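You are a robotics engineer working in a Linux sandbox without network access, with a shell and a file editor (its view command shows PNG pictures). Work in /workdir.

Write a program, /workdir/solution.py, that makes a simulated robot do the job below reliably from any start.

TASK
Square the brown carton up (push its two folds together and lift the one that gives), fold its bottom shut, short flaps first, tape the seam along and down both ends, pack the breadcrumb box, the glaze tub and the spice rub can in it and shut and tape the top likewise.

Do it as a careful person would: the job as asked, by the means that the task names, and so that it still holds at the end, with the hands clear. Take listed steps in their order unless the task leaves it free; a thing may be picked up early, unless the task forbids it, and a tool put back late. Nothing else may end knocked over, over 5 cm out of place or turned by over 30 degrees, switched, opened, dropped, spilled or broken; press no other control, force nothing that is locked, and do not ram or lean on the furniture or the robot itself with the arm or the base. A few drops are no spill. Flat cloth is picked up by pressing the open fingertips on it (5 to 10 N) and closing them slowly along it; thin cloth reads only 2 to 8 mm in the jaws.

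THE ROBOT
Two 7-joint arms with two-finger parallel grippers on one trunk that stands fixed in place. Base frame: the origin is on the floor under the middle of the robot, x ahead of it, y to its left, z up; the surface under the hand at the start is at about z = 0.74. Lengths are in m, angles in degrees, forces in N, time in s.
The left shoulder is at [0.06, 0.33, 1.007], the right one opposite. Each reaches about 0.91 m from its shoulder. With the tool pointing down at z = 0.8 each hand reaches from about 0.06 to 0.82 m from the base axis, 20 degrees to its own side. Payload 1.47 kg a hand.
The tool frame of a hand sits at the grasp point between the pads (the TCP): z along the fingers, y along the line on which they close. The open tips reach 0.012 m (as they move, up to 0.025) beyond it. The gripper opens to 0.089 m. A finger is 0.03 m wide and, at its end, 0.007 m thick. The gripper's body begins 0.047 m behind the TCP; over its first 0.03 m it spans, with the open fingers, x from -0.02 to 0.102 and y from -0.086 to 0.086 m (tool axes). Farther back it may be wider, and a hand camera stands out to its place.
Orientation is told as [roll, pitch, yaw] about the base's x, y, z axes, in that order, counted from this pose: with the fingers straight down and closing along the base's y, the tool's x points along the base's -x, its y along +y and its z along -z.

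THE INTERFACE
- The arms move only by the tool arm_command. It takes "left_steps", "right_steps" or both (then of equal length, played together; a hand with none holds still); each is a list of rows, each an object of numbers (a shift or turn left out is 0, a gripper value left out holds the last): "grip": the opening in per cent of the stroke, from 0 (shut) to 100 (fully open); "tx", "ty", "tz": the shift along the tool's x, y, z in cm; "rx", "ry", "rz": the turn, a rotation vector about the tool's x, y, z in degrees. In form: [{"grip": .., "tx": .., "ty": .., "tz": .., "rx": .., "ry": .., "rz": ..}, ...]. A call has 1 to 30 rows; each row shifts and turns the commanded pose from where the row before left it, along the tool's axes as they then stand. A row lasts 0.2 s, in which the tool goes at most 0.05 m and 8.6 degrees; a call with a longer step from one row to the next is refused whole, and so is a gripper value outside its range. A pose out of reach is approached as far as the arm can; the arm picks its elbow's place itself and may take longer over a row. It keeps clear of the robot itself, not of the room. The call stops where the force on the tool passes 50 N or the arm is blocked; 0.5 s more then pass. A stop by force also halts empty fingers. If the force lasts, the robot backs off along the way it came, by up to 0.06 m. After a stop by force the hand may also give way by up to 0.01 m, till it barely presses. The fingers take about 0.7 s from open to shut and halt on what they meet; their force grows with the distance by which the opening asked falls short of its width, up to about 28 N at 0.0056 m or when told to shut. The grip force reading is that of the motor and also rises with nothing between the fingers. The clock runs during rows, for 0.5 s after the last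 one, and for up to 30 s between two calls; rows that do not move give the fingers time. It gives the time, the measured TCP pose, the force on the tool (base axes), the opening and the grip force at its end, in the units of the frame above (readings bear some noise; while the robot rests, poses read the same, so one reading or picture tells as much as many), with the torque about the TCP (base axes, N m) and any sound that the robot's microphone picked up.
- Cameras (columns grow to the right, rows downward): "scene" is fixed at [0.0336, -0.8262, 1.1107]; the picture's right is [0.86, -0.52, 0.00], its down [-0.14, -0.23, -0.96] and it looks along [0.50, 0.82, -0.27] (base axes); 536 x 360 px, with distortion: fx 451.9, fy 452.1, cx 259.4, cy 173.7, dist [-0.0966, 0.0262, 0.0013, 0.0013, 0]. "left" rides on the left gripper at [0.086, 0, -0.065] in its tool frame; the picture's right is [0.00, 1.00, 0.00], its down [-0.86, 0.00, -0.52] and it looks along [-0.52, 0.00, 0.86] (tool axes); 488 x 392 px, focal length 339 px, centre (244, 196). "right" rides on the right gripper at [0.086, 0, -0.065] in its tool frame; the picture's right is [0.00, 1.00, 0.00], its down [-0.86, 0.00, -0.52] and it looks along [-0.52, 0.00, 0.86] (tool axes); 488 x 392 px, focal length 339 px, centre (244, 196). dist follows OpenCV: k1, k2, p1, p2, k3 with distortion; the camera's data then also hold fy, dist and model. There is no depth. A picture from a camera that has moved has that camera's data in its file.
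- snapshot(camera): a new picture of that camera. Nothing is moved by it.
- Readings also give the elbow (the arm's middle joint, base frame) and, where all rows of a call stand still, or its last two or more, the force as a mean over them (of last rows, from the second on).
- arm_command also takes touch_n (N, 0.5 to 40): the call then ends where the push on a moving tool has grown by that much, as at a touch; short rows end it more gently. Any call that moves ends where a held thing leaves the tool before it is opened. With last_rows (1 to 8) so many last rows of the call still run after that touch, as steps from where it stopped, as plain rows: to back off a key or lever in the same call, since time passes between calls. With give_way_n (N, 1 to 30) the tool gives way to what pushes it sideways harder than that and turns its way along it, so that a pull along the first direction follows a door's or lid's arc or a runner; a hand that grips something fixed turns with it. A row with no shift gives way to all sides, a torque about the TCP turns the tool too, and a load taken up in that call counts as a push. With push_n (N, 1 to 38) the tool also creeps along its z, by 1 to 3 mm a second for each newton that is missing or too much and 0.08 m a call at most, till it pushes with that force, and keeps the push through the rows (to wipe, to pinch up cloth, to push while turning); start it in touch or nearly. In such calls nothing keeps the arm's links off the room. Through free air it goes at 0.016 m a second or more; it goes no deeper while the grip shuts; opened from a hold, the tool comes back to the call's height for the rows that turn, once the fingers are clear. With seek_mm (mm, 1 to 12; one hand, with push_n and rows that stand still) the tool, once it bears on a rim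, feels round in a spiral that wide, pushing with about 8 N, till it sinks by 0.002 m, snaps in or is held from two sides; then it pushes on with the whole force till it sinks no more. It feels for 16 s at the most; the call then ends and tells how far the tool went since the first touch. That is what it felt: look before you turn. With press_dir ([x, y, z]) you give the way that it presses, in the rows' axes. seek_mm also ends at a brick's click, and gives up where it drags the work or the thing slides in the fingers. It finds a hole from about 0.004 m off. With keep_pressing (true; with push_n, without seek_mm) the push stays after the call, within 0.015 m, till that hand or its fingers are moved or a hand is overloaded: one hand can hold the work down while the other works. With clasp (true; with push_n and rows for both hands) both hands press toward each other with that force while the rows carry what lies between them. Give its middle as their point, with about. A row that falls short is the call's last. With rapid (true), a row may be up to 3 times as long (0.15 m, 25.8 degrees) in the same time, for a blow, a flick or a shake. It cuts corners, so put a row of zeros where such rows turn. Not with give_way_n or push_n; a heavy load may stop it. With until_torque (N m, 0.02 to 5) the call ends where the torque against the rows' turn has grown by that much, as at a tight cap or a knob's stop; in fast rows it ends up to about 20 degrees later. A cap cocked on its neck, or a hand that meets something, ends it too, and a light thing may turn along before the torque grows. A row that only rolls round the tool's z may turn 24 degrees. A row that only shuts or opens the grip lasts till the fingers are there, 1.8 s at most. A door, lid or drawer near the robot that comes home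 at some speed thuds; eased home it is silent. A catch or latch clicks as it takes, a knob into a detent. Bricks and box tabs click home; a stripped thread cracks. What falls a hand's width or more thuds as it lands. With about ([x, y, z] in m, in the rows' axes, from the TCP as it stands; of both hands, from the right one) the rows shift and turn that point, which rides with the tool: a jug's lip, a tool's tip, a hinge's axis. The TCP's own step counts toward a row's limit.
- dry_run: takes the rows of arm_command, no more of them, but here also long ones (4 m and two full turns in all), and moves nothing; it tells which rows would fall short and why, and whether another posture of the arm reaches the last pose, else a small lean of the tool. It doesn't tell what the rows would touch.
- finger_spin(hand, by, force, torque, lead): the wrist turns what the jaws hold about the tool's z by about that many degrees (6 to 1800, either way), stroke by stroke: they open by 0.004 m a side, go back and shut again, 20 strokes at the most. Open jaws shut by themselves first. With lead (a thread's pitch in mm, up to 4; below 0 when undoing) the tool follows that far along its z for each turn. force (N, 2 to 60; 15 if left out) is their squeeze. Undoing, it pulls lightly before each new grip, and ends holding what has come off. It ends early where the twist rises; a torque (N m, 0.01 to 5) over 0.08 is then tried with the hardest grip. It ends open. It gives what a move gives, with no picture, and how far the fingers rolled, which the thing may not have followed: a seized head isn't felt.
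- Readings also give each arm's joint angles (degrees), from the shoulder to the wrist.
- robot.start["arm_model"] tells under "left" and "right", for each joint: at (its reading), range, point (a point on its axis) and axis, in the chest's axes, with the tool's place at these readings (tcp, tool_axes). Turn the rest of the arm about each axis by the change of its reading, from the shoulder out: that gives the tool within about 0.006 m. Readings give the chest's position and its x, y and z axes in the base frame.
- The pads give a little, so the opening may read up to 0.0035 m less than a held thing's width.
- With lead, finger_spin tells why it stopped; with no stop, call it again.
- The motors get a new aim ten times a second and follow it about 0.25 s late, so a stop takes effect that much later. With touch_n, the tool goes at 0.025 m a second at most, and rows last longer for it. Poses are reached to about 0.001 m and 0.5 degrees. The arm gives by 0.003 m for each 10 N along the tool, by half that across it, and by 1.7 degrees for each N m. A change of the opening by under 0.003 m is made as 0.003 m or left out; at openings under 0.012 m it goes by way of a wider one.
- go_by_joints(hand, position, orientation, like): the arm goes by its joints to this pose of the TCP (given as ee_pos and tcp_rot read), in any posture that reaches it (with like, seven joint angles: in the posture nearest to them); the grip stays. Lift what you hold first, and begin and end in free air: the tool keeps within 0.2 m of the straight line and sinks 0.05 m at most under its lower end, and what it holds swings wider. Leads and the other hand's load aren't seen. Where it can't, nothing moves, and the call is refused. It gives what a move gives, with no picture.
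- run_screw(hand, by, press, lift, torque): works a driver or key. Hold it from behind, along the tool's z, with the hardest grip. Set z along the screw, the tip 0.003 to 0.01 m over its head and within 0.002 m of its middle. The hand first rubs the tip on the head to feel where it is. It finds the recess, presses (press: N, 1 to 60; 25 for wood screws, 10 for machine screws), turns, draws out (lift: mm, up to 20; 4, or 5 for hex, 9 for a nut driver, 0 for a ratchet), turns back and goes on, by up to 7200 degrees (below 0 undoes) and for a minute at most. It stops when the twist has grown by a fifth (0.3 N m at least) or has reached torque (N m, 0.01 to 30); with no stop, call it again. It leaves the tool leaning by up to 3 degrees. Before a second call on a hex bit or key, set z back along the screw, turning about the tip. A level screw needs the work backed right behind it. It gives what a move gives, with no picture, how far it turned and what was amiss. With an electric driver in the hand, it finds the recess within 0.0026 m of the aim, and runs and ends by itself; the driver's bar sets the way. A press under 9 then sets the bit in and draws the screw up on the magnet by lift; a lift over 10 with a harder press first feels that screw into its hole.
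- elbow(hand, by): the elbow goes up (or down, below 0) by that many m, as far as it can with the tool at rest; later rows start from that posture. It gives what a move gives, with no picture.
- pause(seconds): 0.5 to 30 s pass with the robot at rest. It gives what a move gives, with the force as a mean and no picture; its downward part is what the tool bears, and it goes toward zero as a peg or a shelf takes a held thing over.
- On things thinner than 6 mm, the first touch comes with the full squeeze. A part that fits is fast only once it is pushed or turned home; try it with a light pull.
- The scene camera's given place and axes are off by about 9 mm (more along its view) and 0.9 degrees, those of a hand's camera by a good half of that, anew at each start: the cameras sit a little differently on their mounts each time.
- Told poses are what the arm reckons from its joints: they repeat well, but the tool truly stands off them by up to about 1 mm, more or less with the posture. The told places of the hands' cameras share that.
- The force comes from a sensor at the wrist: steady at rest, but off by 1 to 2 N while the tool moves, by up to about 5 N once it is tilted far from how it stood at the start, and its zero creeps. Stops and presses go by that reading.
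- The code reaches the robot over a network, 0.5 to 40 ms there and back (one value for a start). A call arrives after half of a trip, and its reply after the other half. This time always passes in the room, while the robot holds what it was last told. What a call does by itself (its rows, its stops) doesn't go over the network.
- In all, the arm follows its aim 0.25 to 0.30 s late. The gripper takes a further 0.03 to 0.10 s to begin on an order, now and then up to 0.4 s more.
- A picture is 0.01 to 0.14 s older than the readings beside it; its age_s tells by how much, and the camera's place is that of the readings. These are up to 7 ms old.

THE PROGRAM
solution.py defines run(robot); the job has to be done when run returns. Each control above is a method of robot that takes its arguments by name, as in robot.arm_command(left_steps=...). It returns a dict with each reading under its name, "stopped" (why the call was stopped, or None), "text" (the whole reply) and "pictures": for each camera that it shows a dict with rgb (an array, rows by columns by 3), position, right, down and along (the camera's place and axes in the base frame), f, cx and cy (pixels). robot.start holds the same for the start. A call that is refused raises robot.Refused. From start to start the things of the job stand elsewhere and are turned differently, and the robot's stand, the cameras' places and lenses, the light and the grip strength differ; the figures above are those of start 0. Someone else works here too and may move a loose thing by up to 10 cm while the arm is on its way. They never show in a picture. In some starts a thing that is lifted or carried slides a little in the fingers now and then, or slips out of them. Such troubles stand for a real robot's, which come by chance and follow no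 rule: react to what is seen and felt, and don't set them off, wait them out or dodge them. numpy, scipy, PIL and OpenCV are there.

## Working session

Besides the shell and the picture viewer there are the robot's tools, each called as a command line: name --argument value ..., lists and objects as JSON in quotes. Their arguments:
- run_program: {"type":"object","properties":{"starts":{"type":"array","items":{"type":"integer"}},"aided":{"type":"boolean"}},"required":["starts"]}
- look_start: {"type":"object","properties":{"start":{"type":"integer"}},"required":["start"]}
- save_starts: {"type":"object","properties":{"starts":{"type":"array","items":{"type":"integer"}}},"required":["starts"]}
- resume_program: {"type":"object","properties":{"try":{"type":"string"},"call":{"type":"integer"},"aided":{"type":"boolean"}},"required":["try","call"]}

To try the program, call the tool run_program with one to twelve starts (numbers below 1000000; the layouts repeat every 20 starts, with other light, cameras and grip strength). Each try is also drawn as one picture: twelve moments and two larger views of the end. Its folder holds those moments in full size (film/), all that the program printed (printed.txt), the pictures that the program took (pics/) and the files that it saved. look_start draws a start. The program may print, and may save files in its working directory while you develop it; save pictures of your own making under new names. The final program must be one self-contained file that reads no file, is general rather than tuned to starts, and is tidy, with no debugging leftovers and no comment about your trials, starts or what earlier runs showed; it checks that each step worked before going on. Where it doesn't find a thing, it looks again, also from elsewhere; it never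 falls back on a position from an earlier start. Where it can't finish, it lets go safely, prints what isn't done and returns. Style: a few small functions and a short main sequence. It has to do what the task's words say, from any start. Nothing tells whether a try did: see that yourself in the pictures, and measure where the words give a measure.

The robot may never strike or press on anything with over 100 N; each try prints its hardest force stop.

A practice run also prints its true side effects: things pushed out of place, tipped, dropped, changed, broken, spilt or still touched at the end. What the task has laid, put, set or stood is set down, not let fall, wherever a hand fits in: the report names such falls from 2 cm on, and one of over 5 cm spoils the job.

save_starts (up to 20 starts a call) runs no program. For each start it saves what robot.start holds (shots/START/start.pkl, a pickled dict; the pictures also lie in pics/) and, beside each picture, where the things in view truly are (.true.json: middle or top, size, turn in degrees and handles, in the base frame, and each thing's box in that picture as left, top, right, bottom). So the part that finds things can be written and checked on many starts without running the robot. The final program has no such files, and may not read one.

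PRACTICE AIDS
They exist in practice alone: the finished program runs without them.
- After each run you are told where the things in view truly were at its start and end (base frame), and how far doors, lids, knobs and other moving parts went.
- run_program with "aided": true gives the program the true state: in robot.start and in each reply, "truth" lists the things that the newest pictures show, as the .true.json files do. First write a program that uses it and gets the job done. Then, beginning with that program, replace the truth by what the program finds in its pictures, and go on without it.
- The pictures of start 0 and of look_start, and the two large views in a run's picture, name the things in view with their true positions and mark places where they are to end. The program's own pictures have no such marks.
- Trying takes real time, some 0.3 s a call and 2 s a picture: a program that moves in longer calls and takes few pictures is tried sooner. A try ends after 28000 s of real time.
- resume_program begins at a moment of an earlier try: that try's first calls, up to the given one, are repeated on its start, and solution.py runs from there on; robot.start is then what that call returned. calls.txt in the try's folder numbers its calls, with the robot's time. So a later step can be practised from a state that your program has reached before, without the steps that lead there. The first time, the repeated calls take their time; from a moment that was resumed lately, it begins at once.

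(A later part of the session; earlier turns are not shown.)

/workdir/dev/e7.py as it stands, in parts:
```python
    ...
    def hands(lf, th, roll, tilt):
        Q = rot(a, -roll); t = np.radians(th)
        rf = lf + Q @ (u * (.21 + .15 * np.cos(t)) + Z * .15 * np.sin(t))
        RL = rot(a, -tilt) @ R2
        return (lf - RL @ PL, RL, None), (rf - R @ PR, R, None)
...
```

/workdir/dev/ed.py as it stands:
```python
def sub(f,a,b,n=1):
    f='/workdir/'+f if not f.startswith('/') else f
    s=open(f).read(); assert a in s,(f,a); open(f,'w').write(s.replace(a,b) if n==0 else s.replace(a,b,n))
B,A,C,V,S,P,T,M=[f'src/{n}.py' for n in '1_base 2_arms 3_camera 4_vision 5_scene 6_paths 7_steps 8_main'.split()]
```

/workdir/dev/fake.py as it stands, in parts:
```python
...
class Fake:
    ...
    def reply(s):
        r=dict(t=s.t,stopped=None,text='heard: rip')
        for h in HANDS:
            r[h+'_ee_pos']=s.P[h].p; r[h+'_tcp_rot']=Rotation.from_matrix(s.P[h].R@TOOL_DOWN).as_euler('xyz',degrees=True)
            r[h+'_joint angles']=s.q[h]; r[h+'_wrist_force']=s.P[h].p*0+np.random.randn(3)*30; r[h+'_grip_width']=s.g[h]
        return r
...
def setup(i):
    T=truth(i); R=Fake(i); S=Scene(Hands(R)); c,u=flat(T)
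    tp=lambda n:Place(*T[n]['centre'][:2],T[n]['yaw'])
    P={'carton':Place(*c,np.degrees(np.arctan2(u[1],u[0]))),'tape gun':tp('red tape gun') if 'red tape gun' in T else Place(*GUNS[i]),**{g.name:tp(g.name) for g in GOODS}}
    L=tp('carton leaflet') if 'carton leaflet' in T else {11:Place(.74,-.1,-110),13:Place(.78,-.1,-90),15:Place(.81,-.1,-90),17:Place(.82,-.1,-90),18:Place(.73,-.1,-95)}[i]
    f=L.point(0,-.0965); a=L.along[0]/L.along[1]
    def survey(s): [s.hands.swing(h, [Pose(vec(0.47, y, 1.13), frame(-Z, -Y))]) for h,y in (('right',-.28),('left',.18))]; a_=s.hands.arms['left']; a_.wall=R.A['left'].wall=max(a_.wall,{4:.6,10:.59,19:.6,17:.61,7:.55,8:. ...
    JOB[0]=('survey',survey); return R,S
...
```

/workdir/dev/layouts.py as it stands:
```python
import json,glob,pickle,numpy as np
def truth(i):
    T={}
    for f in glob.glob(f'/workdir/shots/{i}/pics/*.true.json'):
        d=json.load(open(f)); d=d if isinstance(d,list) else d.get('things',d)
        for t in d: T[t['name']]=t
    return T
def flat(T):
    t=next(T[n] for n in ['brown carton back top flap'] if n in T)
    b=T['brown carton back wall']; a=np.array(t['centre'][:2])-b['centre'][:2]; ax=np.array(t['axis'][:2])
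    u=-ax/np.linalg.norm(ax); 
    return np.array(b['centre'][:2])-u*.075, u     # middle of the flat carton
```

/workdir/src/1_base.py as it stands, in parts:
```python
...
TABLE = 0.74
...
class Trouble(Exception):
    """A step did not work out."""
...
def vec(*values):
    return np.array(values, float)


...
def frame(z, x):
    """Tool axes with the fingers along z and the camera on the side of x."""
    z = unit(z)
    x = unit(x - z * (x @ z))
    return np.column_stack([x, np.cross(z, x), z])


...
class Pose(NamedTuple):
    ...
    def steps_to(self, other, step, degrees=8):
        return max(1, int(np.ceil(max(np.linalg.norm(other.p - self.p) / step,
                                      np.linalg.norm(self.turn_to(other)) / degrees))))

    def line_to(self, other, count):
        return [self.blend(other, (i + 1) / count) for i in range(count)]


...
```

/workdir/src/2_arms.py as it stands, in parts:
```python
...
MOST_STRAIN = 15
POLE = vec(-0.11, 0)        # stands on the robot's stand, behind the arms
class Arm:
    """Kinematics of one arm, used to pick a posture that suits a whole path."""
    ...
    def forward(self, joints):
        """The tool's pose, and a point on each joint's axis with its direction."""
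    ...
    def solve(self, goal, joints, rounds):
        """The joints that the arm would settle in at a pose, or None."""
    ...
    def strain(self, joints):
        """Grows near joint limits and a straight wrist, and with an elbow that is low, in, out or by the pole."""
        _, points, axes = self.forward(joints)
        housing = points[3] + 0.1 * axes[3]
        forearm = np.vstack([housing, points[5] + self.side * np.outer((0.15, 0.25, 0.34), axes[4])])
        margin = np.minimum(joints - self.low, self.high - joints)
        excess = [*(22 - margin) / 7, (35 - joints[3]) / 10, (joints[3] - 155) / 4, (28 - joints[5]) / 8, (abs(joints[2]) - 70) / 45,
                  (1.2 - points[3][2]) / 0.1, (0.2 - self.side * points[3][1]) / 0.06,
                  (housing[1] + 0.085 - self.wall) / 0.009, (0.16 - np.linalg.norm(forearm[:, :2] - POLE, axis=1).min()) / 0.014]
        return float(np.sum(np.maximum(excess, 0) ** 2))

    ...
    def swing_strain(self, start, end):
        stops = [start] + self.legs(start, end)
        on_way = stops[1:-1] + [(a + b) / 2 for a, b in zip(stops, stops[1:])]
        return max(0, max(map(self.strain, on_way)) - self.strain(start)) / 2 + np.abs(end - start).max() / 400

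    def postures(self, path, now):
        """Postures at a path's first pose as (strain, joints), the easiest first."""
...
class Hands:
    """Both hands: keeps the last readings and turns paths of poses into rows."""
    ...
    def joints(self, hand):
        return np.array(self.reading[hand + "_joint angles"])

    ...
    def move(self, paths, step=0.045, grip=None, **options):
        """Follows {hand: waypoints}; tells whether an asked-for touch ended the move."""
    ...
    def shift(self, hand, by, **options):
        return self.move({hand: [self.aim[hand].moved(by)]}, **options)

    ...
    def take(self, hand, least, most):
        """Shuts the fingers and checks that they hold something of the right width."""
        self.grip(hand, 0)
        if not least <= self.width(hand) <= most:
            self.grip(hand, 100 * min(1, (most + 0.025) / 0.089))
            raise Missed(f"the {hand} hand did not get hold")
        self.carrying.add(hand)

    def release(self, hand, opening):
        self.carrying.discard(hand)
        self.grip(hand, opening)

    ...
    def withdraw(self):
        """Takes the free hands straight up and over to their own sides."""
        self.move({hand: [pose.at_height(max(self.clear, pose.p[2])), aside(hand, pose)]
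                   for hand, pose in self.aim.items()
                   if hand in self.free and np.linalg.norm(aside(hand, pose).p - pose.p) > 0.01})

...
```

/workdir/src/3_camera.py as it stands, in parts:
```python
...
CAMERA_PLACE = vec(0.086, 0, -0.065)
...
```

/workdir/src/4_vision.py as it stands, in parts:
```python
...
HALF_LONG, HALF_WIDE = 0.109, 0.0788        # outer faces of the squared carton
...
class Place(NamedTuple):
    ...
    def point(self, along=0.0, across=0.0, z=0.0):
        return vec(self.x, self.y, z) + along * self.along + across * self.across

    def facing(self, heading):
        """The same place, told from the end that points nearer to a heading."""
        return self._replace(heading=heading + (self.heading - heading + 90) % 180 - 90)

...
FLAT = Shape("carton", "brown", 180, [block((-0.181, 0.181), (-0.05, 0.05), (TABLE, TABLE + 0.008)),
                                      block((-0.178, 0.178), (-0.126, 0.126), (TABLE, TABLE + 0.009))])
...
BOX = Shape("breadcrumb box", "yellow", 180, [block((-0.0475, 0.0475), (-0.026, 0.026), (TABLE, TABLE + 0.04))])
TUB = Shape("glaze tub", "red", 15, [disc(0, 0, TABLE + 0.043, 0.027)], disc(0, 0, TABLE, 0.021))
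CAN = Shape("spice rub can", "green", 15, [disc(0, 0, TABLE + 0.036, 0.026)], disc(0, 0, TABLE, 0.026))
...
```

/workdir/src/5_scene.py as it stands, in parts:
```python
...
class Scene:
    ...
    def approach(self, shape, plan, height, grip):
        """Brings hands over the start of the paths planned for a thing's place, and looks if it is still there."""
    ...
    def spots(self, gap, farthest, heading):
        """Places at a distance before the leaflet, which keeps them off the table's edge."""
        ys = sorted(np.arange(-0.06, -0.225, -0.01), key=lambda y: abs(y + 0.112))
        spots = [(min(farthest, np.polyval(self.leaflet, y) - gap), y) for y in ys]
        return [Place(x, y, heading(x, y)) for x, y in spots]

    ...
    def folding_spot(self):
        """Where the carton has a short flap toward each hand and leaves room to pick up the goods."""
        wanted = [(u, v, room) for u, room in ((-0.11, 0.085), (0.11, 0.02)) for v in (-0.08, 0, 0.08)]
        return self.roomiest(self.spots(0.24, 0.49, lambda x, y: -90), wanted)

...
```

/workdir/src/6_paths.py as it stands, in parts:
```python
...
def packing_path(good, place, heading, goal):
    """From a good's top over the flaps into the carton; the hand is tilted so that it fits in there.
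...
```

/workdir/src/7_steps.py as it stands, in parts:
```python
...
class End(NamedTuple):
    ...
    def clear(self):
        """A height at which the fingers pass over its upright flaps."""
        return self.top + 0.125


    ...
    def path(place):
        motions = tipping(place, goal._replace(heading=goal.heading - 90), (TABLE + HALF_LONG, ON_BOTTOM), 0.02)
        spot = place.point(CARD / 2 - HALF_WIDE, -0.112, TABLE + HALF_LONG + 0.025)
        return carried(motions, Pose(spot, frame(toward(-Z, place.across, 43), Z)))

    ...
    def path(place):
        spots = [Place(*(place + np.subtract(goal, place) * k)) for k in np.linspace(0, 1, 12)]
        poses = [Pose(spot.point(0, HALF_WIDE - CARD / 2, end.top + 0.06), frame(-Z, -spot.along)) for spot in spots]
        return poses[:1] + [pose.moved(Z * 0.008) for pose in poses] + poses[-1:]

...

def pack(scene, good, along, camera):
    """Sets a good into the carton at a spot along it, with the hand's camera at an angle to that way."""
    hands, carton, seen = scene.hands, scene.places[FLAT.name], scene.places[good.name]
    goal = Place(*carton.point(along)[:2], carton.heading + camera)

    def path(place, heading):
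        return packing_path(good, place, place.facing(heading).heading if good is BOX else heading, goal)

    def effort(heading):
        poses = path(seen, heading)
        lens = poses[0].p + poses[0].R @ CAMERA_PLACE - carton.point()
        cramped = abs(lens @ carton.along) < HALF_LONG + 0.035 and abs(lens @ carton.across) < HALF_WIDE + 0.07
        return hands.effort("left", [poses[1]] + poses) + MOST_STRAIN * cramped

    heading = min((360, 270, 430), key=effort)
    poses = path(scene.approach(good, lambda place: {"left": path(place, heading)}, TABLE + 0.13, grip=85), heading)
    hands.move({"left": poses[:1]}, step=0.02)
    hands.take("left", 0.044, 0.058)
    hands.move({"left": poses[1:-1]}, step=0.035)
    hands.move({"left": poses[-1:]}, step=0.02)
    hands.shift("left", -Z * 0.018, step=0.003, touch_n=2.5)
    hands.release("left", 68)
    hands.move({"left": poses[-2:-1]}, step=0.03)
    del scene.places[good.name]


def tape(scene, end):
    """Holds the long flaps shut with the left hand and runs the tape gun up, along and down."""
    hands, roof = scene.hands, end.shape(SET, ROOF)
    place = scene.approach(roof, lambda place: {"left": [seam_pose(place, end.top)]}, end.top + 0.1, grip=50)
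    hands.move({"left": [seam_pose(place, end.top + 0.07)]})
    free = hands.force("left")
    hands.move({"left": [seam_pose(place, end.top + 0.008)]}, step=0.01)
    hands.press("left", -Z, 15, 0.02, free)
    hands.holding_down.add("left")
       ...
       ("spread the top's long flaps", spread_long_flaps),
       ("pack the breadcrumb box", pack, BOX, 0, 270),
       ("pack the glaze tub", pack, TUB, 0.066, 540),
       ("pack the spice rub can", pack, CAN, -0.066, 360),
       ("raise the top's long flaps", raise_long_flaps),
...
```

```bash
cd /workdir; cat dev/go.py; cat dev/tail*.py 2>/dev/null | head -150; ls dev; head -c 3000 tmp/fake.txt
```

```text
"""go.py [last=N] [snap=1,2] [rows=N] [halt=0] [from=RUN:STEP] -> solution.py with the dev tail"""
import sys,glob,pickle,base64,ast
a=dict(x.split('=') for x in sys.argv[1:]); first,state,n0=0,'',0
if 'from' in a:
    run,first=a['from'].split(':'); first=int(first); d=glob.glob(f'/workdir/runs/{run}*')[0]
    raw=open(f'{d}/state{first:02d}.pkl','rb').read(); n0=pickle.loads(raw)['n']; state=base64.b64encode(raw).decode(); print('resume',d.split('/')[-1],'call',n0)
s=''.join(open(f).read() for f in sorted(glob.glob('/workdir/src/*.py')))
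if 'exp' in a: s+=open('/workdir/dev/'+a['exp']+'.py').read()+f"\nJOB[{first}]=('experiment',experiment)\n"; a['last']=first
s+=f"\nN0={n0}; FIRST={first}; LAST={a.get('last',99)}; SNAP=[{a.get('snap','')}]; SNAP_ROWS={a.get('rows',1)}; CHUNK={a.get('chunk',99)}; HALT={a.get('halt',1)}; END_SNAP={a.get('end',1)}; REFUSED_COUNTS=0; STATE='{state}'\n"+open('/workdir/dev/tail.py').read()
ast.parse(s); open('/workdir/solution.py','w').write(s)


# ================================================================ dev tail
import base64, pickle, traceback, time
from PIL import Image
np.set_printoptions(precision=3, suppress=True, linewidth=250)
LOG = open('log.txt', 'w'); TRUTH = {}; ARMS = {}; LASTQ = {}; DEV = dict(n=N0, step=-1, fit=0)
def log(*a): print(*a, file=LOG, flush=True)
def where():
    fs = [f for f in traceback.extract_stack() if f.name not in ('where', 'call', 'run', '<lambda>', 'move', 'wrapped', 'best_fit') and f.filename == __file__]
    return '>'.join(f.name for f in fs[:4])
def carton_truth(T):
    o = ''
    walls = [T.get(n) for n in ('brown carton', 'brown carton back wall', 'brown carton left wall', 'brown carton right wall')]
    c = [None if w is None else np.array(w['centre']) for w in walls]
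    mid = (c[0] + c[1]) / 2 if c[0] is not None and c[1] is not None else (c[2] + c[3]) / 2 if c[2] is not None and c[3] is not None else None
    if mid is not None: o += f' mid={mid}'
    if walls[0]: o += f" yaw={walls[0].get('yaw')} tilt={walls[0].get('tilt')}"
    o += ' ' + ' '.join(''.join(w[0] for w in n.split()[2:-1]) + ('W' if 'wall' in n else '') + '=%.0f' % t['now'] for n, t in sorted(T.items()) if 'now' in t and n.startswith('brown'))
    return o
def truth_of(name, T):
    if name == 'carton': return carton_truth(T)
    return ' '.join(f"{t['centre']} yaw={t.get('yaw')} tilt={t.get('tilt')}" for n, t in T.items() if name in n and 'centre' in t)
class Proxy:
    def __init__(s, robot): s.r = robot; s.Refused = robot.Refused; s.start = dict(robot.start)
    def __getattr__(s, name):
        def call(**k):
            rows = max(len(k.get(h + '_steps', [])) for h in HANDS)
            if DEV['step'] in SNAP and rows > CHUNK and not any(w in where() for w in ('withdraw', 'ready', 'find')):
                for i in range(0, rows, CHUNK):
                    r = call(**{a: b[i:i + CHUNK] if a.endswith('_steps') else b for a, b in k.items()})
                    if r['stopped']: break
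                return r
            try: r = getattr(s.r, name)(**k)
            except s.r.Refused as e:
                DEV['n'] += REFUSED_COUNTS; log('   REFUSED', name, where(), str(e)[:300]); raise
            DEV['n'] += 1
            if name == 'snapshot':
                TRUTH.clear(); TRUTH.update({t['name']: t for t in r.get('truth') or []})
                log(DEV['n'], 'snap', k['camera'], *([carton_truth(TRUTH)] if k['camera'] == 'scene' else [])); return r
            opts = {a: (len(b) if a.endswith('steps') else b) for a, b in k.items() if a not in ('position', 'orientation', 'like')}
            o = f"{DEV['n']} {r['t']:.1f} {where()} " + ' '.join(f"{a.replace('_steps', '')}={b}" for a, b in opts.items())
            for h in HANDS:
                o += f" |{h[0].upper()} {np.array(r[h + '_ee_pos'])} F{np.round(r[h + '_wrist_force'], 1)} w{r[h + '_grip_width'] * 1000:.1f}"
                q = np.array(r[h + '_joint angles']); st = ARMS[h].strain(q)
                if len(k.get(h + '_steps', [])) > 1 and h in LASTQ and not r['stopped']:
                    e = LASTQ[h]; W = ARMS[h].forward(e)[0]
                    for row in k[h + '_steps']:
                        W = Pose(W.p + W.R @ vec(row['tx'], row['ty'], row['tz']) / 100, W.R @ Rotation.from_rotvec([row['rx'], row['ry'], row['rz']], degrees=True).as_matrix())
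                        e = None if e is None else ARMS[h].solve(W, e, 10)
                    if e is None or np.abs(e - q).max() > 7: o += f" DEVIATES from{LASTQ[h].round().astype(int)} emu{None if e is None else e.round().astype(int)} real{q.round().astype(int)}"
                LASTQ[h] = q
                if st > 6 and DEV['step']: o += f' STRAIN{st:.0f}'
                if name == 'go_by_joints' and k['hand'] == h or st > 6 and DEV['step'] or r['stopped'] and 'block' in r['stopped']: o += f" q{np.round(r[h + '_joint angles']).astype(int)}"
            notes = [l for l in r['text'].split('\n') if not l.startswith(('t:', 'left_', 'right_', 'chest', 'stops so', 'left joints allow', 'right joints allow', 'stopped'))]
            log(o.replace('  ', ' ').replace('[ ', '['), *([f"STOP {r['stopped']}"] if r['stopped'] else []), *[n[:200] for n in notes])
            if name == 'arm_command' and DEV['step'] in SNAP and rows >= SNAP_ROWS and not any(w in where() for w in ('withdraw', 'ready', 'find')): s.snapshot(camera='scene')
            return r
        return call
real_fit = best_fit
def best_fit(views, shapes, starts):
    t0 = time.process_time(); fit, shape, place = real_fit(views, shapes, starts)
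    if shape is None: log('   FIT none', shapes[0].name); return fit, shape, place
    DEV['fit'] += 1
    log(f"   FIT#{DEV['fit']} {where()} {shape.name}[{[s is shape for s in shapes].index(True)}/{len(shapes)}] {fit:.2f} {np.array(place)} from {np.array(starts[0])} ({len(views)} views {time.process_time() - t0:.1f}s) TRUE {truth_of(shape.name, TRUTH)}")
    if len(views) < 7 or fit < .9:
        ims = []
        for v in views[-4:]:
            im = v.rgb.copy(); cv2.drawContours(im, cv2.findContours((silhouette(v, shape, place) == 2).astype(np.uint8), cv2.RETR_LIST, cv2.CHAIN_APPROX_NONE)[0], -1, (0, 255, 255), 1); ims.append(im)
        Image.fromarray(np.hstack(ims)).save(f"fit{DEV['fit']:02d}.jpg", quality=88)
        pickle.dump([(v.hand, {k: x for k, x in v.picture.items()}) for v in views] + [dict(TRUTH), tuple(starts[0])], open(f"fit{DEV['fit']:02d}.pkl", 'wb'))
    return fit, shape, place
def freeze(v):
    return ('Place', tuple(v)) if isinstance(v, Place) else {k: freeze(x) for k, x in v.items()} if isinstance(v, dict) else v
def thaw(v):
    return Place(*v[1]) if isinstance(v, tuple) and v and isinstance(v[0], str) and v[0] == 'Place' else {k: thaw(x) for k, x in v.items()} if isinstance(v, dict) else v
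class Until(BaseException): pass
def dev_step(n, step):
    def wrapped(scene, *args):
        if n < FIRST: return
        if n == FIRST and STATE and DEV['step'] < 0:
            st = pickle.loads(base64.b64decode(STATE)); vars(scene).update(thaw(st['scene'])); scene.hands.clear = st['clear']; scene.hands.arms['left'].wall = st.get('wall', .5)
        DEV['step'] = n; ARMS['left'].wall = scene.hands.arms['left'].wall
        if n == 1: log('WALL', ARMS['left'].wall, 'LEAFLET', scene.leaflet)
        pickle.dump(dict(n=DEV['n'], scene=freeze({k: v for k, v in vars(scene).items() if k != 'hands'}), clear=scene.hands.clear, wall=scene.hands.arms['left'].wall,
                         model={k: scene.hands.robot.start[k] for k in ('arm_model', 'chest position')}), open(f'state{n:02d}.pkl', 'wb'))
        if n > LAST: raise Until
        log(f'==== {n} {JOB[n][0]} (after call {DEV["n"]})')
        try: return step(scene, *args)
        except Exception as e:
            log('!!!!', repr(e), '' if isinstance(e, Trouble) else traceback.format_exc()); print('!!', n, repr(e)[:150])
            if HALT: scene.hands.robot.snapshot(camera='scene'); raise Until
            raise
        finally:
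            if n and END_SNAP: scene.hands.robot.snapshot(camera='scene')
    return wrapped
for n, job in enumerate(JOB): JOB[n] = (job[0], dev_step(n, job[1]), *job[2:])
real_run = run
def run(robot):
    robot = Proxy(robot)
    if STATE: robot.start.update(pickle.loads(base64.b64decode(STATE))['model'])
    ARMS.update({h: Arm(robot.start, h) for h in HANDS})
    try: real_run(robot)
    except Until: pass
cal_test.py
cam.py
col_test.py
crop.py
e1.py
e10.py
e11.py
e12.py
e13.py
e14.py
e15.py
e16.py
e17.py
e18.py
e2.py
e3.py
e4.py
e5.py
e6.py
e7.py
e8.py
e9.py
ed.py
fake.py
fit_test.py
fold.py
go.py
gun.py
insp.py
kin.py
last.sh
layouts.py
lg.sh
lib0.py
mk.sh
plan0.py
s.sh
scan1.py
scan2.py
scan3.py
scan4.py
scan5.py
scan6.py
scan7.py
scan8.py
scanlib.py
sheet.py
src.py
t_survey.py
tail.py
x1.py
 0 S=0.39 -0.11 F=0.37 -0.11 W=0.40 -0.11 -163
   2r 12 rows stand_up:108>tumble:101>move:164 p=[ 0.38 -0.25  0.86] q=[-48 -22  35 168  92  65 -13] elbow y=-0.26 z=1.29 out=-0.164
   6r 11 rows tape:301>roll:287>move:164 p=[ 0.19 -0.17  1.01] q=[-49 -29  20 168  53 125 -21] elbow y=-0.24 z=1.29 out=-0.158
     [pack the breadcrumb box: the left arm has no posture for its next path]
   11l 16 rows pack:252>approach:102>ready:250>withdraw:220 p=[0.42 0.2  1.03] q=[  25  -19   -4  125   -1   74 -159] elbow y=0.35 z=1.30 out=0.447
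   17r 15 rows tape:300>move:164 p=[ 0.18 -0.18  0.98] q=[-51 -24  22 169  50 119 -27] elbow y=-0.26 z=1.29 out=-0.174 t=575
 1 S=0.44 -0.17 F=0.41 -0.13 W=0.44 -0.11 -167
     [tape the bottom: right out of reach at [ 0.53  -0.344  1.095] q=[-171.  -43.  124.   56.   57.  143.   -6.]]
   6r 8 rows tape:279>move:164 p=[ 0.52 -0.35  1.08] q=[-171  -43  124   56   57  143   -6] elbow y=-0.34 z=1.20 out=-0.274
   17r 12 rows tape:300>move:164 p=[ 0.21 -0.16  0.98] q=[-38 -20  14 168  58 113 -21] elbow y=-0.29 z=1.30 out=-0.196 t=578
 2 S=0.38 -0.11 F=0.36 -0.12 W=0.39 -0.11 -163
   2r 16 rows stand_up:108>tumble:92>approach:102>ready:250 p=[ 0.38 -0.24  0.88] q=[-45 -29  34 170  93  67  -8] elbow y=-0.24 z=1.28 out=-0.142
   6r 12 rows tape:301>roll:287>move:164 p=[ 0.18 -0.18  1.01] q=[-50 -30  21 168  52 125 -22] elbow y=-0.24 z=1.29 out=-0.156
   7l 10 rows lay_over:118>find:91>views_from:51>withdraw:220 p=[ 0.43 -0.    0.98] q=[ -9  29  30 102  51  90 123] elbow y=0.33 z=1.24 out=0.427
   17r 16 rows tape:300>move:164 p=[ 0.17 -0.18  0.98] q=[-52 -25  23 170  49 120 -27] elbow y=-0.26 z=1.29 out=-0.172 t=619
 3 S=0.48 -0.11 F=0.46 -0.13 W=0.49 -0.11 -172
   17r 6 rows tape:300>move:164 p=[ 0.26 -0.14  0.99] q=[-40 -19  23 164  70 110 -17] elbow y=-0.28 z=1.30 out=-0.189 t=573
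 4 S=0.48 -0.11 F=0.46 -0.11 W=0.49 -0.11 -171
   17r 6 rows tape:300>move:164 p=[ 0.26 -0.14  0.99] q=[-37 -19  19 165  69 109 -17] elbow y=-0.29 z=1.30 out=-0.193 t=592
 5 S=0.42 -0.16 F=0.40 -0.14 W=0.43 -0.11 -166
   6r 9 rows tape:301>roll:287>move:164 p=[ 0.21 -0.16  1.01] q=[-43 -26  17 166  59 119 -17] elbow y=-0.26 z=1.29 out=-0.173
   17r 13 rows tape:300>move:164 p=[ 0.2  -0.17  0.98] q=[-44 -21  18 168  56 115 -23] elbow y=-0.28 z=1.30 out=-0.187 t=606
 6 S=0.44 -0.11 F=0.42 -0.12 W=0.45 -0.11 -168
   6r 7 rows tape:301>roll:287>move:164 p=[ 0.23 -0.16  1.01] q=[-50 -26  27 165  64 120 -18] elbow y=-0.25 z=1.29 out=-0.160
   17r 10 rows tape:300>move:164 p=[ 0.22 -0.16  0.98] q=[-51 -21  28 167  62 115 -23] elbow y=-0.27 z=1.30 out=-0.176 t=585
 7 S=0.37 -0.11 F=0.35 -0.11 W=0.38 -0.11 -161
   1l 9 rows square:78>find:91>views_from:51>withdraw:220 p=[0.37 0.03 0.95] q=[ 72 -23 -38 149  39  31   3] elbow y=0.41 z=1.29 out=0.492
     [stand it bottom up: the right arm has no posture for its next path]
   3l 18 rows fold_short_flaps:191>approach:102>ready:250>withdraw:220 p=[0.45 0.35 0.98] q=[  43  -20  -41  130  -14   66 -170] elbow y=0.40 
```

```bash
cd /workdir; cat dev/fake.py; grep -n "\[[a-z]" tmp/fake.txt | cut -c1-150 | grep -v "right out of reach at \[ 0.5  -0.28  1.08\]" ; grep -n "^ \?[0-9]* S=" tmp/fake.txt; python3 dev/layouts.py 2>/dev/null | head -30
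```

```text
"""kinematic stand-in for the robot: checks code and postures over the 20 layouts"""
import warnings; warnings.simplefilter('ignore')
import sys,pickle,glob,time,traceback
sys.path.insert(0,'/workdir/dev')
from layouts import truth,flat
for f in sorted(glob.glob('/workdir/src/*.py')): exec(compile(open(f).read(),f,'exec'))
import os; VERB=os.environ.get('V'); LIM=float(os.environ.get('LIM',4)); STEPS=eval(os.environ.get('STEPS','range(99)'))
GUNS={0:(.45,-.43,10),2:(.40,-.46,10),4:(.53,-.40,10),6:(.54,-.44,10),8:(.42,-.42,20),10:(.42,-.4,10),11:(.47,-.42,36),16:(.47,-.40,10),17:(.55,-.40,10),18:(.5,-.45,20),19:(.55,-.36,10)}
class Fake:
    class Refused(Exception): pass
    def __init__(s,i):
        s.start=pickle.load(open(f'/workdir/shots/{i}/start.pkl','rb')); s.A={h:Arm(s.start,h) for h in HANDS}
        s.q={h:np.array(s.start[h+'_joint angles']) for h in HANDS}; s.P={h:s.A[h].forward(s.q[h])[0] for h in HANDS}; s.t=0; s.why={}; s.worst={h:0 for h in HANDS}; s.g=dict(left=.089,right=.089)
        s.start=dict(s.start,**s.reply())
    def reply(s):
        r=dict(t=s.t,stopped=None,text='heard: rip')
        for h in HANDS:
            r[h+'_ee_pos']=s.P[h].p; r[h+'_tcp_rot']=Rotation.from_matrix(s.P[h].R@TOOL_DOWN).as_euler('xyz',degrees=True)
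            r[h+'_joint angles']=s.q[h]; r[h+'_wrist_force']=s.P[h].p*0+np.random.randn(3)*30; r[h+'_grip_width']=s.g[h]
        return r
    def arm_command(s,**k):
        for h in HANDS:
            for r in k.get(h+'_steps',[]):
                d=vec(r['tx'],r['ty'],r['tz'])/100; w=vec(r['rx'],r['ry'],r['rz']); assert np.linalg.norm(d)<=.05 and np.linalg.norm(w)<=8.6
                P=s.P[h]; s.P[h]=Pose(P.p+P.R@d,P.R@Rotation.from_rotvec(w,degrees=True).as_matrix())
                q=s.A[h].solve(s.P[h],s.q[h],20)
                if q is None: raise Trouble(f'{h} out of reach at {s.P[h].p.round(3)} q={s.q[h].round()}')
                s.q[h]=q; s.see(h,'rows')
        s.t+=.5+.2*max(len(k.get(h+'_steps',[])) for h in HANDS); return s.reply()
    def pause(s,seconds): s.t+=seconds; return s.reply()
    def see(s,h,how):
        A=s.A[h]; q=s.q[h]; w=A.strain(q)
        if w>s.worst[h]:
            _,pts,ax=A.forward(q); s.worst[h]=w
            fn=[f.name+':'+str(f.lineno) for f in traceback.extract_stack() if 'src/' in f.filename]
            s.why[h]=f"{how} {'>'.join(fn[:4])} p={s.P[h].p.round(2)} q={q.round().astype(int)} elbow y={pts[3][1]:.2f} z={pts[3][2]:.2f} out={(pts[3]+.1*ax[3])[1]:.3f}"
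    def go_by_joints(s,hand,position,orientation,like):
        s.t+=1+np.abs(s.q[hand]-like).max()/60; s.q[hand]=np.array(like); s.P[hand]=s.A[hand].forward(s.q[hand])[0]; s.see(hand,'joints'); return s.reply()
def setup(i):
    T=truth(i); R=Fake(i); S=Scene(Hands(R)); c,u=flat(T)
    tp=lambda n:Place(*T[n]['centre'][:2],T[n]['yaw'])
    P={'carton':Place(*c,np.degrees(np.arctan2(u[1],u[0]))),'tape gun':tp('red tape gun') if 'red tape gun' in T else Place(*GUNS[i]),**{g.name:tp(g.name) for g in GOODS}}
    L=tp('carton leaflet') if 'carton leaflet' in T else {11:Place(.74,-.1,-110),13:Place(.78,-.1,-90),15:Place(.81,-.1,-90),17:Place(.82,-.1,-90),18:Place(.73,-.1,-95)}[i]
    f=L.point(0,-.0965); a=L.along[0]/L.along[1]
    def survey(s): [s.hands.swing(h, [Pose(vec(0.47, y, 1.13), frame(-Z, -Y))]) for h,y in (('right',-.28),('left',.18))]; a_=s.hands.arms['left']; a_.wall=R.A['left'].wall=max(a_.wall,{4:.6,10:.59,19:.6,17:.61,7:.55,8:.55,1:.55}.get(i,0)); s.views_from(OUTLOOKS); s.places=P; s.leaflet=vec(a,f[0]-a*f[1])
    JOB[0]=('survey',survey); return R,S
Scene.view=lambda s,h:None
Scene.identify=lambda s,v,shapes:shapes[0]
best_fit=lambda v,shapes,starts:(1,shapes[0],starts[0])
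Hands.take=lambda s,*a:None
Hands.press=lambda s,h,d,*a:s.shift(h,d*.01)
def one(i):
    R,S=setup(i); o=f'{i:2d}'
    for n,(name,step,*args) in enumerate(JOB):
        R.worst={h:0 for h in HANDS}
        for _ in range(6):
            try: step(S,*args); break
            except Missed: continue
            except Trouble as e: o+=f'\n     [{name}: {e}]'; R.q={h:np.array(R.start[h+'_joint angles']) for h in HANDS}; R.P={h:R.A[h].forward(R.q[h])[0] for h in HANDS}; S.hands.aim=dict(R.P); S.hands.reading=R.reply(); break
        w=max(R.worst.values())
        h=HANDS[R.worst["right"]==w]
        if w>LIM: o+=f'\n   {n}{h[0]} {w:.0f} {R.why[h]}' if VERB else f' {n}{h[0].upper()}:{w:.0f}'
        if n==0: o+=' S=%.2f %.2f F=%.2f %.2f W=%.2f %.2f %.0f'%(*S.squaring_spot()[:2],*S.folding_spot()[:2],*S.taping_spot())
    return o+f' t={R.t:.0f}'
if __name__=='__main__':
    from multiprocessing import Pool
    for r in Pool(2).imap(one,[int(a) for a in sys.argv[1:]] or range(20)): print(r,flush=True)
4:     [pack the breadcrumb box: the left arm has no posture for its next path]
8:     [tape the bottom: right out of reach at [ 0.53  -0.344  1.095] q=[-171.  -43.  124.   56.   57.  143.   -6.]]
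28:     [stand it bottom up: the right arm has no posture for its next path]
39:     [stand it bottom up: the right arm has no posture for its next path]
40:     [fold the bottom's short flaps: left out of reach at [0.458 0.28  1.08 ] q=[-33. -19.  31. 116.  10.  80. 175.]]
42:     [turn the bottom's seam to the tape gun: left out of reach at [0.458 0.28  1.08 ] q=[-33. -19.  31. 116.  10.  80. 175.]]
44:     [fold the bottom's long flaps: left out of reach at [0.458 0.28  1.08 ] q=[-33. -19.  31. 116.  10.  80. 175.]]
46:     [tape the bottom: left out of reach at [0.458 0.28  1.08 ] q=[-33. -19.  31. 116.  10.  80. 175.]]
48:     [lay the carton over: left out of reach at [0.458 0.28  1.08 ] q=[-33. -19.  31. 116.  10.  80. 175.]]
50:     [stand it top up: left out of reach at [0.458 0.28  1.08 ] q=[-33. -19.  31. 116.  10.  80. 175.]]
52:     [spread the top's long flaps: left out of reach at [0.458 0.28  1.08 ] q=[-33. -19.  31. 116.  10.  80. 175.]]
54:     [pack the breadcrumb box: left out of reach at [0.458 0.28  1.08 ] q=[-33. -19.  31. 116.  10.  80. 175.]]
56:     [pack the glaze tub: left out of reach at [0.458 0.28  1.08 ] q=[-33. -19.  31. 116.  10.  80. 175.]]
58:     [pack the spice rub can: left out of reach at [0.458 0.28  1.08 ] q=[-33. -19.  31. 116.  10.  80. 175.]]
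60:     [raise the top's long flaps: left out of reach at [0.458 0.28  1.08 ] q=[-33. -19.  31. 116.  10.  80. 175.]]
62:     [fold the top's short flaps: left out of reach at [0.458 0.28  1.08 ] q=[-33. -19.  31. 116.  10.  80. 175.]]
64:     [turn the top's seam to the tape gun: left out of reach at [0.458 0.28  1.08 ] q=[-33. -19.  31. 116.  10.  80. 175.]]
66:     [fold the top's long flaps: left out of reach at [0.458 0.28  1.08 ] q=[-33. -19.  31. 116.  10.  80. 175.]]
68:     [tape the top: left out of reach at [0.458 0.28  1.08 ] q=[-33. -19.  31. 116.  10.  80. 175.]]
71:     [square the carton: the right arm has no posture for its next path]
72:     [stand it bottom up: the right arm has no posture for its next path]
78:     [spread the top's long flaps: the right arm has no posture for its next path]
84:     [square the carton: the right arm has no posture for its next path]
1: 0 S=0.39 -0.11 F=0.37 -0.11 W=0.40 -0.11 -163
7: 1 S=0.44 -0.17 F=0.41 -0.13 W=0.44 -0.11 -167
11: 2 S=0.38 -0.11 F=0.36 -0.12 W=0.39 -0.11 -163
16: 3 S=0.48 -0.11 F=0.46 -0.13 W=0.49 -0.11 -172
18: 4 S=0.48 -0.11 F=0.46 -0.11 W=0.49 -0.11 -171
20: 5 S=0.42 -0.16 F=0.40 -0.14 W=0.43 -0.11 -166
23: 6 S=0.44 -0.11 F=0.42 -0.12 W=0.45 -0.11 -168
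26: 7 S=0.37 -0.11 F=0.35 -0.11 W=0.38 -0.11 -161
32: 8 S=0.40 -0.11 F=0.38 -0.11 W=0.41 -0.11 -164
36: 9 S=0.46 -0.13 F=0.43 -0.14 W=0.47 -0.11 -170
38:10 S=0.37 -0.11 F=0.35 -0.11 W=0.38 -0.11 -161
70:11 S=0.41 -0.11 F=0.39 -0.11 W=0.42 -0.11 -166
77:12 S=0.52 -0.15 F=0.49 -0.12 W=0.49 -0.11 -172
80:13 S=0.46 -0.19 F=0.44 -0.16 W=0.47 -0.13 -172
83:14 S=0.42 -0.11 F=0.40 -0.11 W=0.43 -0.11 -166
117:15 S=0.49 -0.11 F=0.47 -0.13 W=0.49 -0.11 -172 t=623
118:16 S=0.41 -0.11 F=0.39 -0.13 W=0.42 -0.11 -165
121:17 S=0.50 -0.11 F=0.48 -0.11 W=0.49 -0.11 -172 t=602
122:18 S=0.41 -0.12 F=0.39 -0.12 W=0.42 -0.11 -165
126:19 S=0.48 -0.11 F=0.46 -0.11 W=0.49 -0.11 -172
```

```bash
cd /workdir; cat dev/ed.py; python3 - <<'E'
s=open('dev/fake.py').read()
s=s.replace("def one(i):","""real_postures=Arm.postures
NAMES='J1 J2 J3 J4 J5 J6 J7 straight J4hi wrist swivel low in wall pole'.split()
def terms(A,joints):
    _, points, axes = A.forward(joints); housing = points[3] + 0.1 * axes[3]
    return f"q={joints.round().astype(int)} p={A.forward(joints)[0].p.round(2)} out={housing[1]:.3f}/{A.wall:.2f} ey={points[3][1]:.2f} ez={points[3][2]:.2f}"
def explain(A,path,now):
    global MOST_STRAIN
    keep=MOST_STRAIN; MOST_STRAIN=300; F=real_postures(A,path,now); MOST_STRAIN=keep; o=''
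    for st,q in F[:2]:
        poses=path[:1]
        for pose in path[1:]: poses+=poses[-1].line_to(pose,poses[-1].steps_to(pose,.05,12))
        w=(0,q); sw=A.swing_strain(now,q)
        for P in poses:
            q=A.solve(P,q,10)
            if q is None: break
            if A.strain(q)>w[0]: w=(A.strain(q),q)
        o+=f'\\n        best {st:.0f} swing {sw:.0f} {terms(A,w[1])}'
    return o or ' none'
real_swing=Hands.swing
def swing(s,hand,path):
    try: real_swing(s,hand,path)
    except Trouble as e: raise Trouble(str(e)+explain(s.arms[hand],path,s.joints(hand)))
Hands.swing=swing
def one(i):""")
s=s.replace("S.hands.reading=R.reply(); break","S.hands.reading=R.reply(); return o")
s=s.replace("        for _ in range(6):\n            try: step","        if n not in STEPS: break\n        for _ in range(6):\n            try: step")
open('dev/fake.py','w').write(s)
E
time LIM=99 python3 dev/fake.py 0 7 10 11 12 14
```

```text
def sub(f,a,b,n=1):
    f='/workdir/'+f if not f.startswith('/') else f
    s=open(f).read(); assert a in s,(f,a); open(f,'w').write(s.replace(a,b) if n==0 else s.replace(a,b,n))
B,A,C,V,S,P,T,M=[f'src/{n}.py' for n in '1_base 2_arms 3_camera 4_vision 5_scene 6_paths 7_steps 8_main'.split()]
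 0 S=0.39 -0.11 F=0.37 -0.11 W=0.40 -0.11 -163
     [pack the breadcrumb box: the left arm has no posture for its next path
        best 27 swing 0 q=[ -4 -74  86 173  87  61 -11] p=[0.24 0.15 0.79] out=0.269/0.50 ey=0.26 ez=1.09
        best 27 swing 0 q=[  2 -69  69 174  68  58  -5] p=[0.24 0.15 0.83] out=0.326/0.50 ey=0.29 ez=1.13]
 7 S=0.37 -0.11 F=0.35 -0.11 W=0.38 -0.11 -161
     [stand it bottom up: the right arm has no posture for its next path
        best 17 swing 0 q=[-48 -28  27 170  84  70 -10] p=[ 0.37 -0.27  0.88] out=-0.153/0.48 ey=-0.24 ez=1.29
        best 18 swing 0 q=[-31 -26  11 170  81  62  -9] p=[ 0.37 -0.27  0.88] out=-0.187/0.48 ey=-0.28 ez=1.29]
10 S=0.37 -0.11 F=0.35 -0.11 W=0.38 -0.11 -161
     [stand it bottom up: the right arm has no posture for its next path
        best 17 swing 0 q=[-48 -28  27 170  84  70 -10] p=[ 0.37 -0.27  0.88] out=-0.153/0.48 ey=-0.24 ez=1.29
        best 18 swing 0 q=[-31 -26  11 170  81  62  -9] p=[ 0.37 -0.27  0.88] out=-0.187/0.48 ey=-0.28 ez=1.29]
11 S=0.41 -0.11 F=0.39 -0.11 W=0.42 -0.11 -166
     [square the carton: the right arm has no posture for its next path
        best 23 swing 0 q=[ 57 -58 -71 173 -64  46  81] p=[ 0.32 -0.26  0.82] out=-0.498/0.48 ey=-0.56 ez=1.18
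        best 25 swing 0 q=[-26 -39  45 173  61  43  -1] p=[ 0.32 -0.26  0.82] out=-0.140/0.48 ey=-0.23 ez=1.26]
12 S=0.52 -0.15 F=0.49 -0.12 W=0.49 -0.11 -172
     [spread the top's long flaps: the right arm has no posture for its next path none]
14 S=0.42 -0.11 F=0.40 -0.11 W=0.43 -0.11 -166
     [square the carton: the right arm has no posture for its next path
        best 16 swing 0 q=[ 61 -56 -73 170 -63  45  78] p=[ 0.33 -0.26  0.82] out=-0.497/0.48 ey=-0.56 ez=1.18
        best 18 swing 0 q=[-28 -35  46 170  60  42  -4] p=[ 0.33 -0.26  0.82] out=-0.142/0.48 ey=-0.23 ez=1.27]
real	0m20.476s
user	0m33.028s
sys	0m0.143s
```

```bash
cd /workdir; python3 - <<'E'
exec(open('dev/ed.py').read())
sub(A,"""        excess = [*(22 - margin) / 7, (35 - joints[3]) / 10, (joints[3] - 155) / 4, (28 - joints[5]) / 8, (abs(joints[2]) - 70) / 45,
                  (1.2 - points[3][2]) / 0.1, (0.2 - self.side * points[3][1]) / 0.06,
                  (housing[1] + 0.085 - self.wall) / 0.009, (0.16 - np.linalg.norm(forearm[:, :2] - POLE, axis=1).min()) / 0.014]
""","""        excess = [*(22 - margin) / 7, (35 - joints[3]) / 10, (joints[3] - 155) / 4 * self.side, (28 - joints[5]) / 8,
                  (abs(joints[2]) - 70) / 45, (1.2 - points[3][2]) / 0.1, (0.2 - self.side * points[3][1]) / 0.06,
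                  (housing[1] + 0.085 - self.wall) / 0.009,
                  (0.16 - np.linalg.norm(forearm[:, :2] - POLE, axis=1).min()) / 0.014]
""")
sub(A,"(joints[3] - 155) / 4 * self.side","(joints[3] - 155) / (4 if self.side > 0 else 12)")
sub(S,"self.spots(0.24, 0.49,","self.spots(0.24, 0.47,")
s=open('src/7_steps.py').read()
a=s.index("def pack(scene"); b=s.index("def tape(scene")
s=s[:a]+'''def packing_choice(scene, good, along, cameras):
    """The hand and the headings of its camera, at the good and in the carton, that strain the arm least."""
    carton, seen = scene.places[FLAT.name], scene.places[good.name]
    choices = []
    for hand, ahead in (("left", -45), ("right", 45)):
        headings = ahead + np.array([0, -60, 60, -120, 120])
        if good is BOX:
            headings = {round(seen.facing(heading).heading) for heading in headings}
        for heading, camera in itertools.product(headings, cameras):
            goal = Place(*carton.point(along)[:2], ahead + (carton.heading + camera - ahead + 180) % 360 - 180)
            path = packing_path(good, seen, heading, goal)
            lens = path[0].p + path[0].R @ CAMERA_PLACE - carton.point()
            if abs(lens @ carton.along) > HALF_LONG + 0.035 or abs(lens @ carton.across) > HALF_WIDE + 0.07:
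                effort = scene.hands.effort(hand, [path[1]] + path) + 3 * (hand == "right")
                choices.append((effort, hand, heading, goal))
                if effort < 1.5:
                    return choices[-1][1:]
    return min(choices)[1:]


def pack(scene, good, along, cameras):
    """Sets a good into the carton at a spot along it, with the hand's camera at one of some angles to that way."""
    hands = scene.hands
    hand, heading, goal = packing_choice(scene, good, along, cameras)
    if hand == "right":
        hands.withdraw()
        hands.swing("left", [Pose(vec(0.5, 0.28, 1.25), frame(-Z, -Y))])

    def path(place):
        return packing_path(good, place, place.facing(heading).heading if good is BOX else heading, goal)

    poses = path(scene.approach(good, lambda place: {hand: path(place)}, TABLE + 0.13, grip=85))
    hands.move({hand: poses[:1]}, step=0.02)
    hands.take(hand, 0.044, 0.058)
    hands.move({hand: poses[1:-1]}, step=0.035)
    hands.move({hand: poses[-1:]}, step=0.02)
    hands.shift(hand, -Z * 0.018, step=0.003, touch_n=2.5)
    hands.release(hand, 68)
    hands.move({hand: poses[-2:-1]}, step=0.03)
    del scene.places[good.name]


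'''+s[b:]
s=s.replace('pack, BOX, 0, 270)','pack, BOX, 0, (90, -90))').replace('pack, TUB, 0.066, 540)','pack, TUB, 0.066, (180,))').replace('pack, CAN, -0.066, 360)','pack, CAN, -0.066, (0,))')
open('src/7_steps.py','w').write(s)
s=open('dev/fake.py').read()
s=s.replace("def one(i):","""real_choice=packing_choice; CH=[]
def packing_choice(scene,good,*a):
    t=time.process_time(); r=real_choice(scene,good,*a); CH.append(f"{good.name[0]}({scene.places[good.name].x:.2f},{scene.places[good.name].y:.2f}){r[0][0].upper()}{r[1]:.0f}>{r[2].heading:.0f}/{time.process_time()-t:.0f}s"); return r
def one(i):
    CH.clear(); return one_(i)+' '+' '.join(CH)
def one_(i):""")
open('dev/fake.py','w').write(s)
E
time LIM=6 python3 dev/fake.py
```

```text
 0 S=0.39 -0.11 F=0.37 -0.11 W=0.40 -0.11 -163 t=598 b(0.25,0.15)R-13>180/2s g(0.48,0.17)L-45>90/0s s(0.39,0.21)L-45>-90/0s
 1 S=0.44 -0.17 F=0.41 -0.13 W=0.44 -0.11 -167
     [tape the bottom: right out of reach at [ 0.53  -0.344  1.095] q=[-171.  -43.  124.   56.   57.  143.   -6.]] 
 2 S=0.38 -0.11 F=0.36 -0.12 W=0.39 -0.11 -163 7L:9 t=596 b(0.27,0.13)L66>0/2s g(0.44,0.13)L-45>90/0s s(0.43,0.24)R-75>-90/2s
 3 S=0.48 -0.11 F=0.46 -0.13 W=0.49 -0.11 -172 t=598 b(0.41,0.24)L-94>0/0s g(0.40,0.09)L-45>90/0s s(0.60,0.10)L-45>-90/0s
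 4 S=0.48 -0.11 F=0.46 -0.11 W=0.49 -0.11 -171 t=579 b(0.52,0.40)L-6>0/2s g(0.53,0.20)L-45>90/0s s(0.38,0.39)L-45>-90/0s
 5 S=0.42 -0.16 F=0.40 -0.14 W=0.43 -0.11 -166 t=587 b(0.39,0.12)L56>0/0s g(0.49,0.09)L-45>90/1s s(0.60,0.22)L-45>-90/0s
 6 S=0.44 -0.11 F=0.42 -0.12 W=0.45 -0.11 -168 t=595 b(0.47,0.24)L-7>-180/2s g(0.36,0.10)L-45>90/0s s(0.57,0.25)L15>-90/2s
 7 S=0.37 -0.11 F=0.35 -0.11 W=0.38 -0.11 -161 1L:9 t=595 b(0.49,0.18)L96>0/0s g(0.32,0.25)L-45>90/0s s(0.44,0.33)L-45>-90/0s
 8 S=0.40 -0.11 F=0.38 -0.11 W=0.41 -0.11 -164 t=595 b(0.50,0.17)L-14>-180/2s g(0.51,0.29)L-45>90/0s s(0.38,0.24)L-45>-90/0s
 9 S=0.46 -0.13 F=0.43 -0.14 W=0.47 -0.11 -170 t=590 b(0.36,0.12)L74>0/0s g(0.51,0.12)L-45>90/0s s(0.34,0.24)L-45>-90/0s
10 S=0.37 -0.11 F=0.35 -0.11 W=0.38 -0.11 -161 t=605 b(0.27,0.25)R12>0/2s g(0.41,0.37)L-45>90/0s s(0.55,0.33)L-45>-90/0s
11 S=0.41 -0.11 F=0.39 -0.11 W=0.42 -0.11 -166 t=624 b(0.32,0.18)L-178>0/0s g(0.53,0.21)L-45>90/0s s(0.64,0.27)L-45>-90/0s
12 S=0.52 -0.15 F=0.47 -0.12 W=0.49 -0.11 -172 t=571 b(0.47,0.11)L9>0/0s g(0.45,0.20)L-45>90/0s s(0.67,0.19)L-45>-90/0s
13 S=0.46 -0.19 F=0.44 -0.16 W=0.47 -0.13 -172 t=595 b(0.42,0.08)L-127>0/0s g(0.57,0.11)L-45>90/0s s(0.49,0.22)L-45>-90/2s
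14 S=0.42 -0.11 F=0.40 -0.11 W=0.43 -0.11 -166 t=623 b(0.60,0.26)L-118>0/0s g(0.45,0.16)L-45>90/0s s(0.28,0.26)R-75>-90/3s
15 S=0.49 -0.11 F=0.47 -0.13 W=0.49 -0.11 -172 t=595 b(0.34,0.10)L-181>0/0s g(0.39,0.20)L-45>90/0s s(0.56,0.23)L-45>-90/0s
16 S=0.41 -0.11 F=0.39 -0.13 W=0.42 -0.11 -165 t=588 b(0.51,0.21)L146>-180/2s g(0.30,0.21)L-45>90/0s s(0.32,0.09)L-45>-90/0s
17 S=0.50 -0.11 F=0.47 -0.11 W=0.49 -0.11 -172 t=568 b(0.51,0.35)L-5>0/2s g(0.70,0.24)L-105>90/1s s(0.58,0.17)L-45>-90/0s
18 S=0.41 -0.12 F=0.39 -0.12 W=0.42 -0.11 -165 t=587 b(0.31,0.14)L98>0/0s g(0.44,0.14)L-45>90/0s s(0.36,0.24)L-45>-90/0s
19 S=0.48 -0.11 F=0.46 -0.11 W=0.49 -0.11 -172 t=579 b(0.54,0.36)L10>-180/1s g(0.37,0.25)L-45>90/0s s(0.49,0.27)L-45>-90/0s
real	2m51.870s
user	5m37.179s
sys	0m0.143s
```

```bash
cd /workdir; cat > tmp/t1.py <<'E'
import sys; sys.argv=['x']; __name__='x'
exec(open('dev/fake.py').read())
rs=Hands.swing
def sw(s,hand,path):
    if len(path)>18 and hand=='right' and 'tape' in [f.name for f in traceback.extract_stack()]:
        A=s.arms[hand]; print([ (round(a,1),b.round().astype(int).tolist()) for a,b in A.postures(path,s.joints(hand))], explain(A,path,s.joints(hand)), path[2].p)
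    rs(s,hand,path)
Hands.swing=sw
print(one(1)); print(setup(1)[1].places, truth(1).get('red tape gun'))
E
STEPS='range(7)' python3 tmp/t1.py
```

```text
[(np.float64(1.7), [-92, -26, 62, 107, 23, 86, -56]), (np.float64(2.0), [-49, -11, 32, 108, 6, 81, -41]), (np.float64(2.3), [-31, -10, 16, 108, 3, 81, -38]), (np.float64(2.7), [-14, -9, 0, 108, 0, 81, -36]), (np.float64(3.2), [6, -10, -18, 108, -3, 81, -33]), (np.float64(3.7), [21, -11, -31, 108, -6, 81, -31])] 
        best 2 swing 0 q=[-67 -32  42 165  63 130 -23] p=[ 0.22 -0.16  1.01] out=-0.122/0.48 ey=-0.20 ez=1.28
        best 2 swing 0 q=[-55 -28  30 166  62 124 -20] p=[ 0.22 -0.16  1.01] out=-0.149/0.48 ey=-0.23 ez=1.29 [ 0.47898969 -0.43124796  0.769     ]
 1 S=0.44 -0.17 F=0.41 -0.13 W=0.44 -0.11 -167
     [tape the bottom: right out of reach at [ 0.53  -0.344  1.095] q=[-171.  -43.  124.   56.   57.  143.   -6.]] 
{'carton': Place(x=0.45, y=-0.1, heading=-90), 'tape gun': Place(x=0.5, y=-0.4, heading=0), 'breadcrumb box': Place(x=0.45, y=0.2, heading=0), 'glaze tub': Place(x=0.45, y=0.2, heading=0), 'spice rub can': Place(x=0.45, y=0.2, heading=0)} {'name': 'red tape gun', 'centre': [0.506, -0.402, 0.769], 'size': [0.307, 0.125, 0.058], 'yaw': 22.0, 'tilt': 0, 'foot_top_z': [0.74, 0.798], 'handles': [[0.426, -0.454, 0.769]]}
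```

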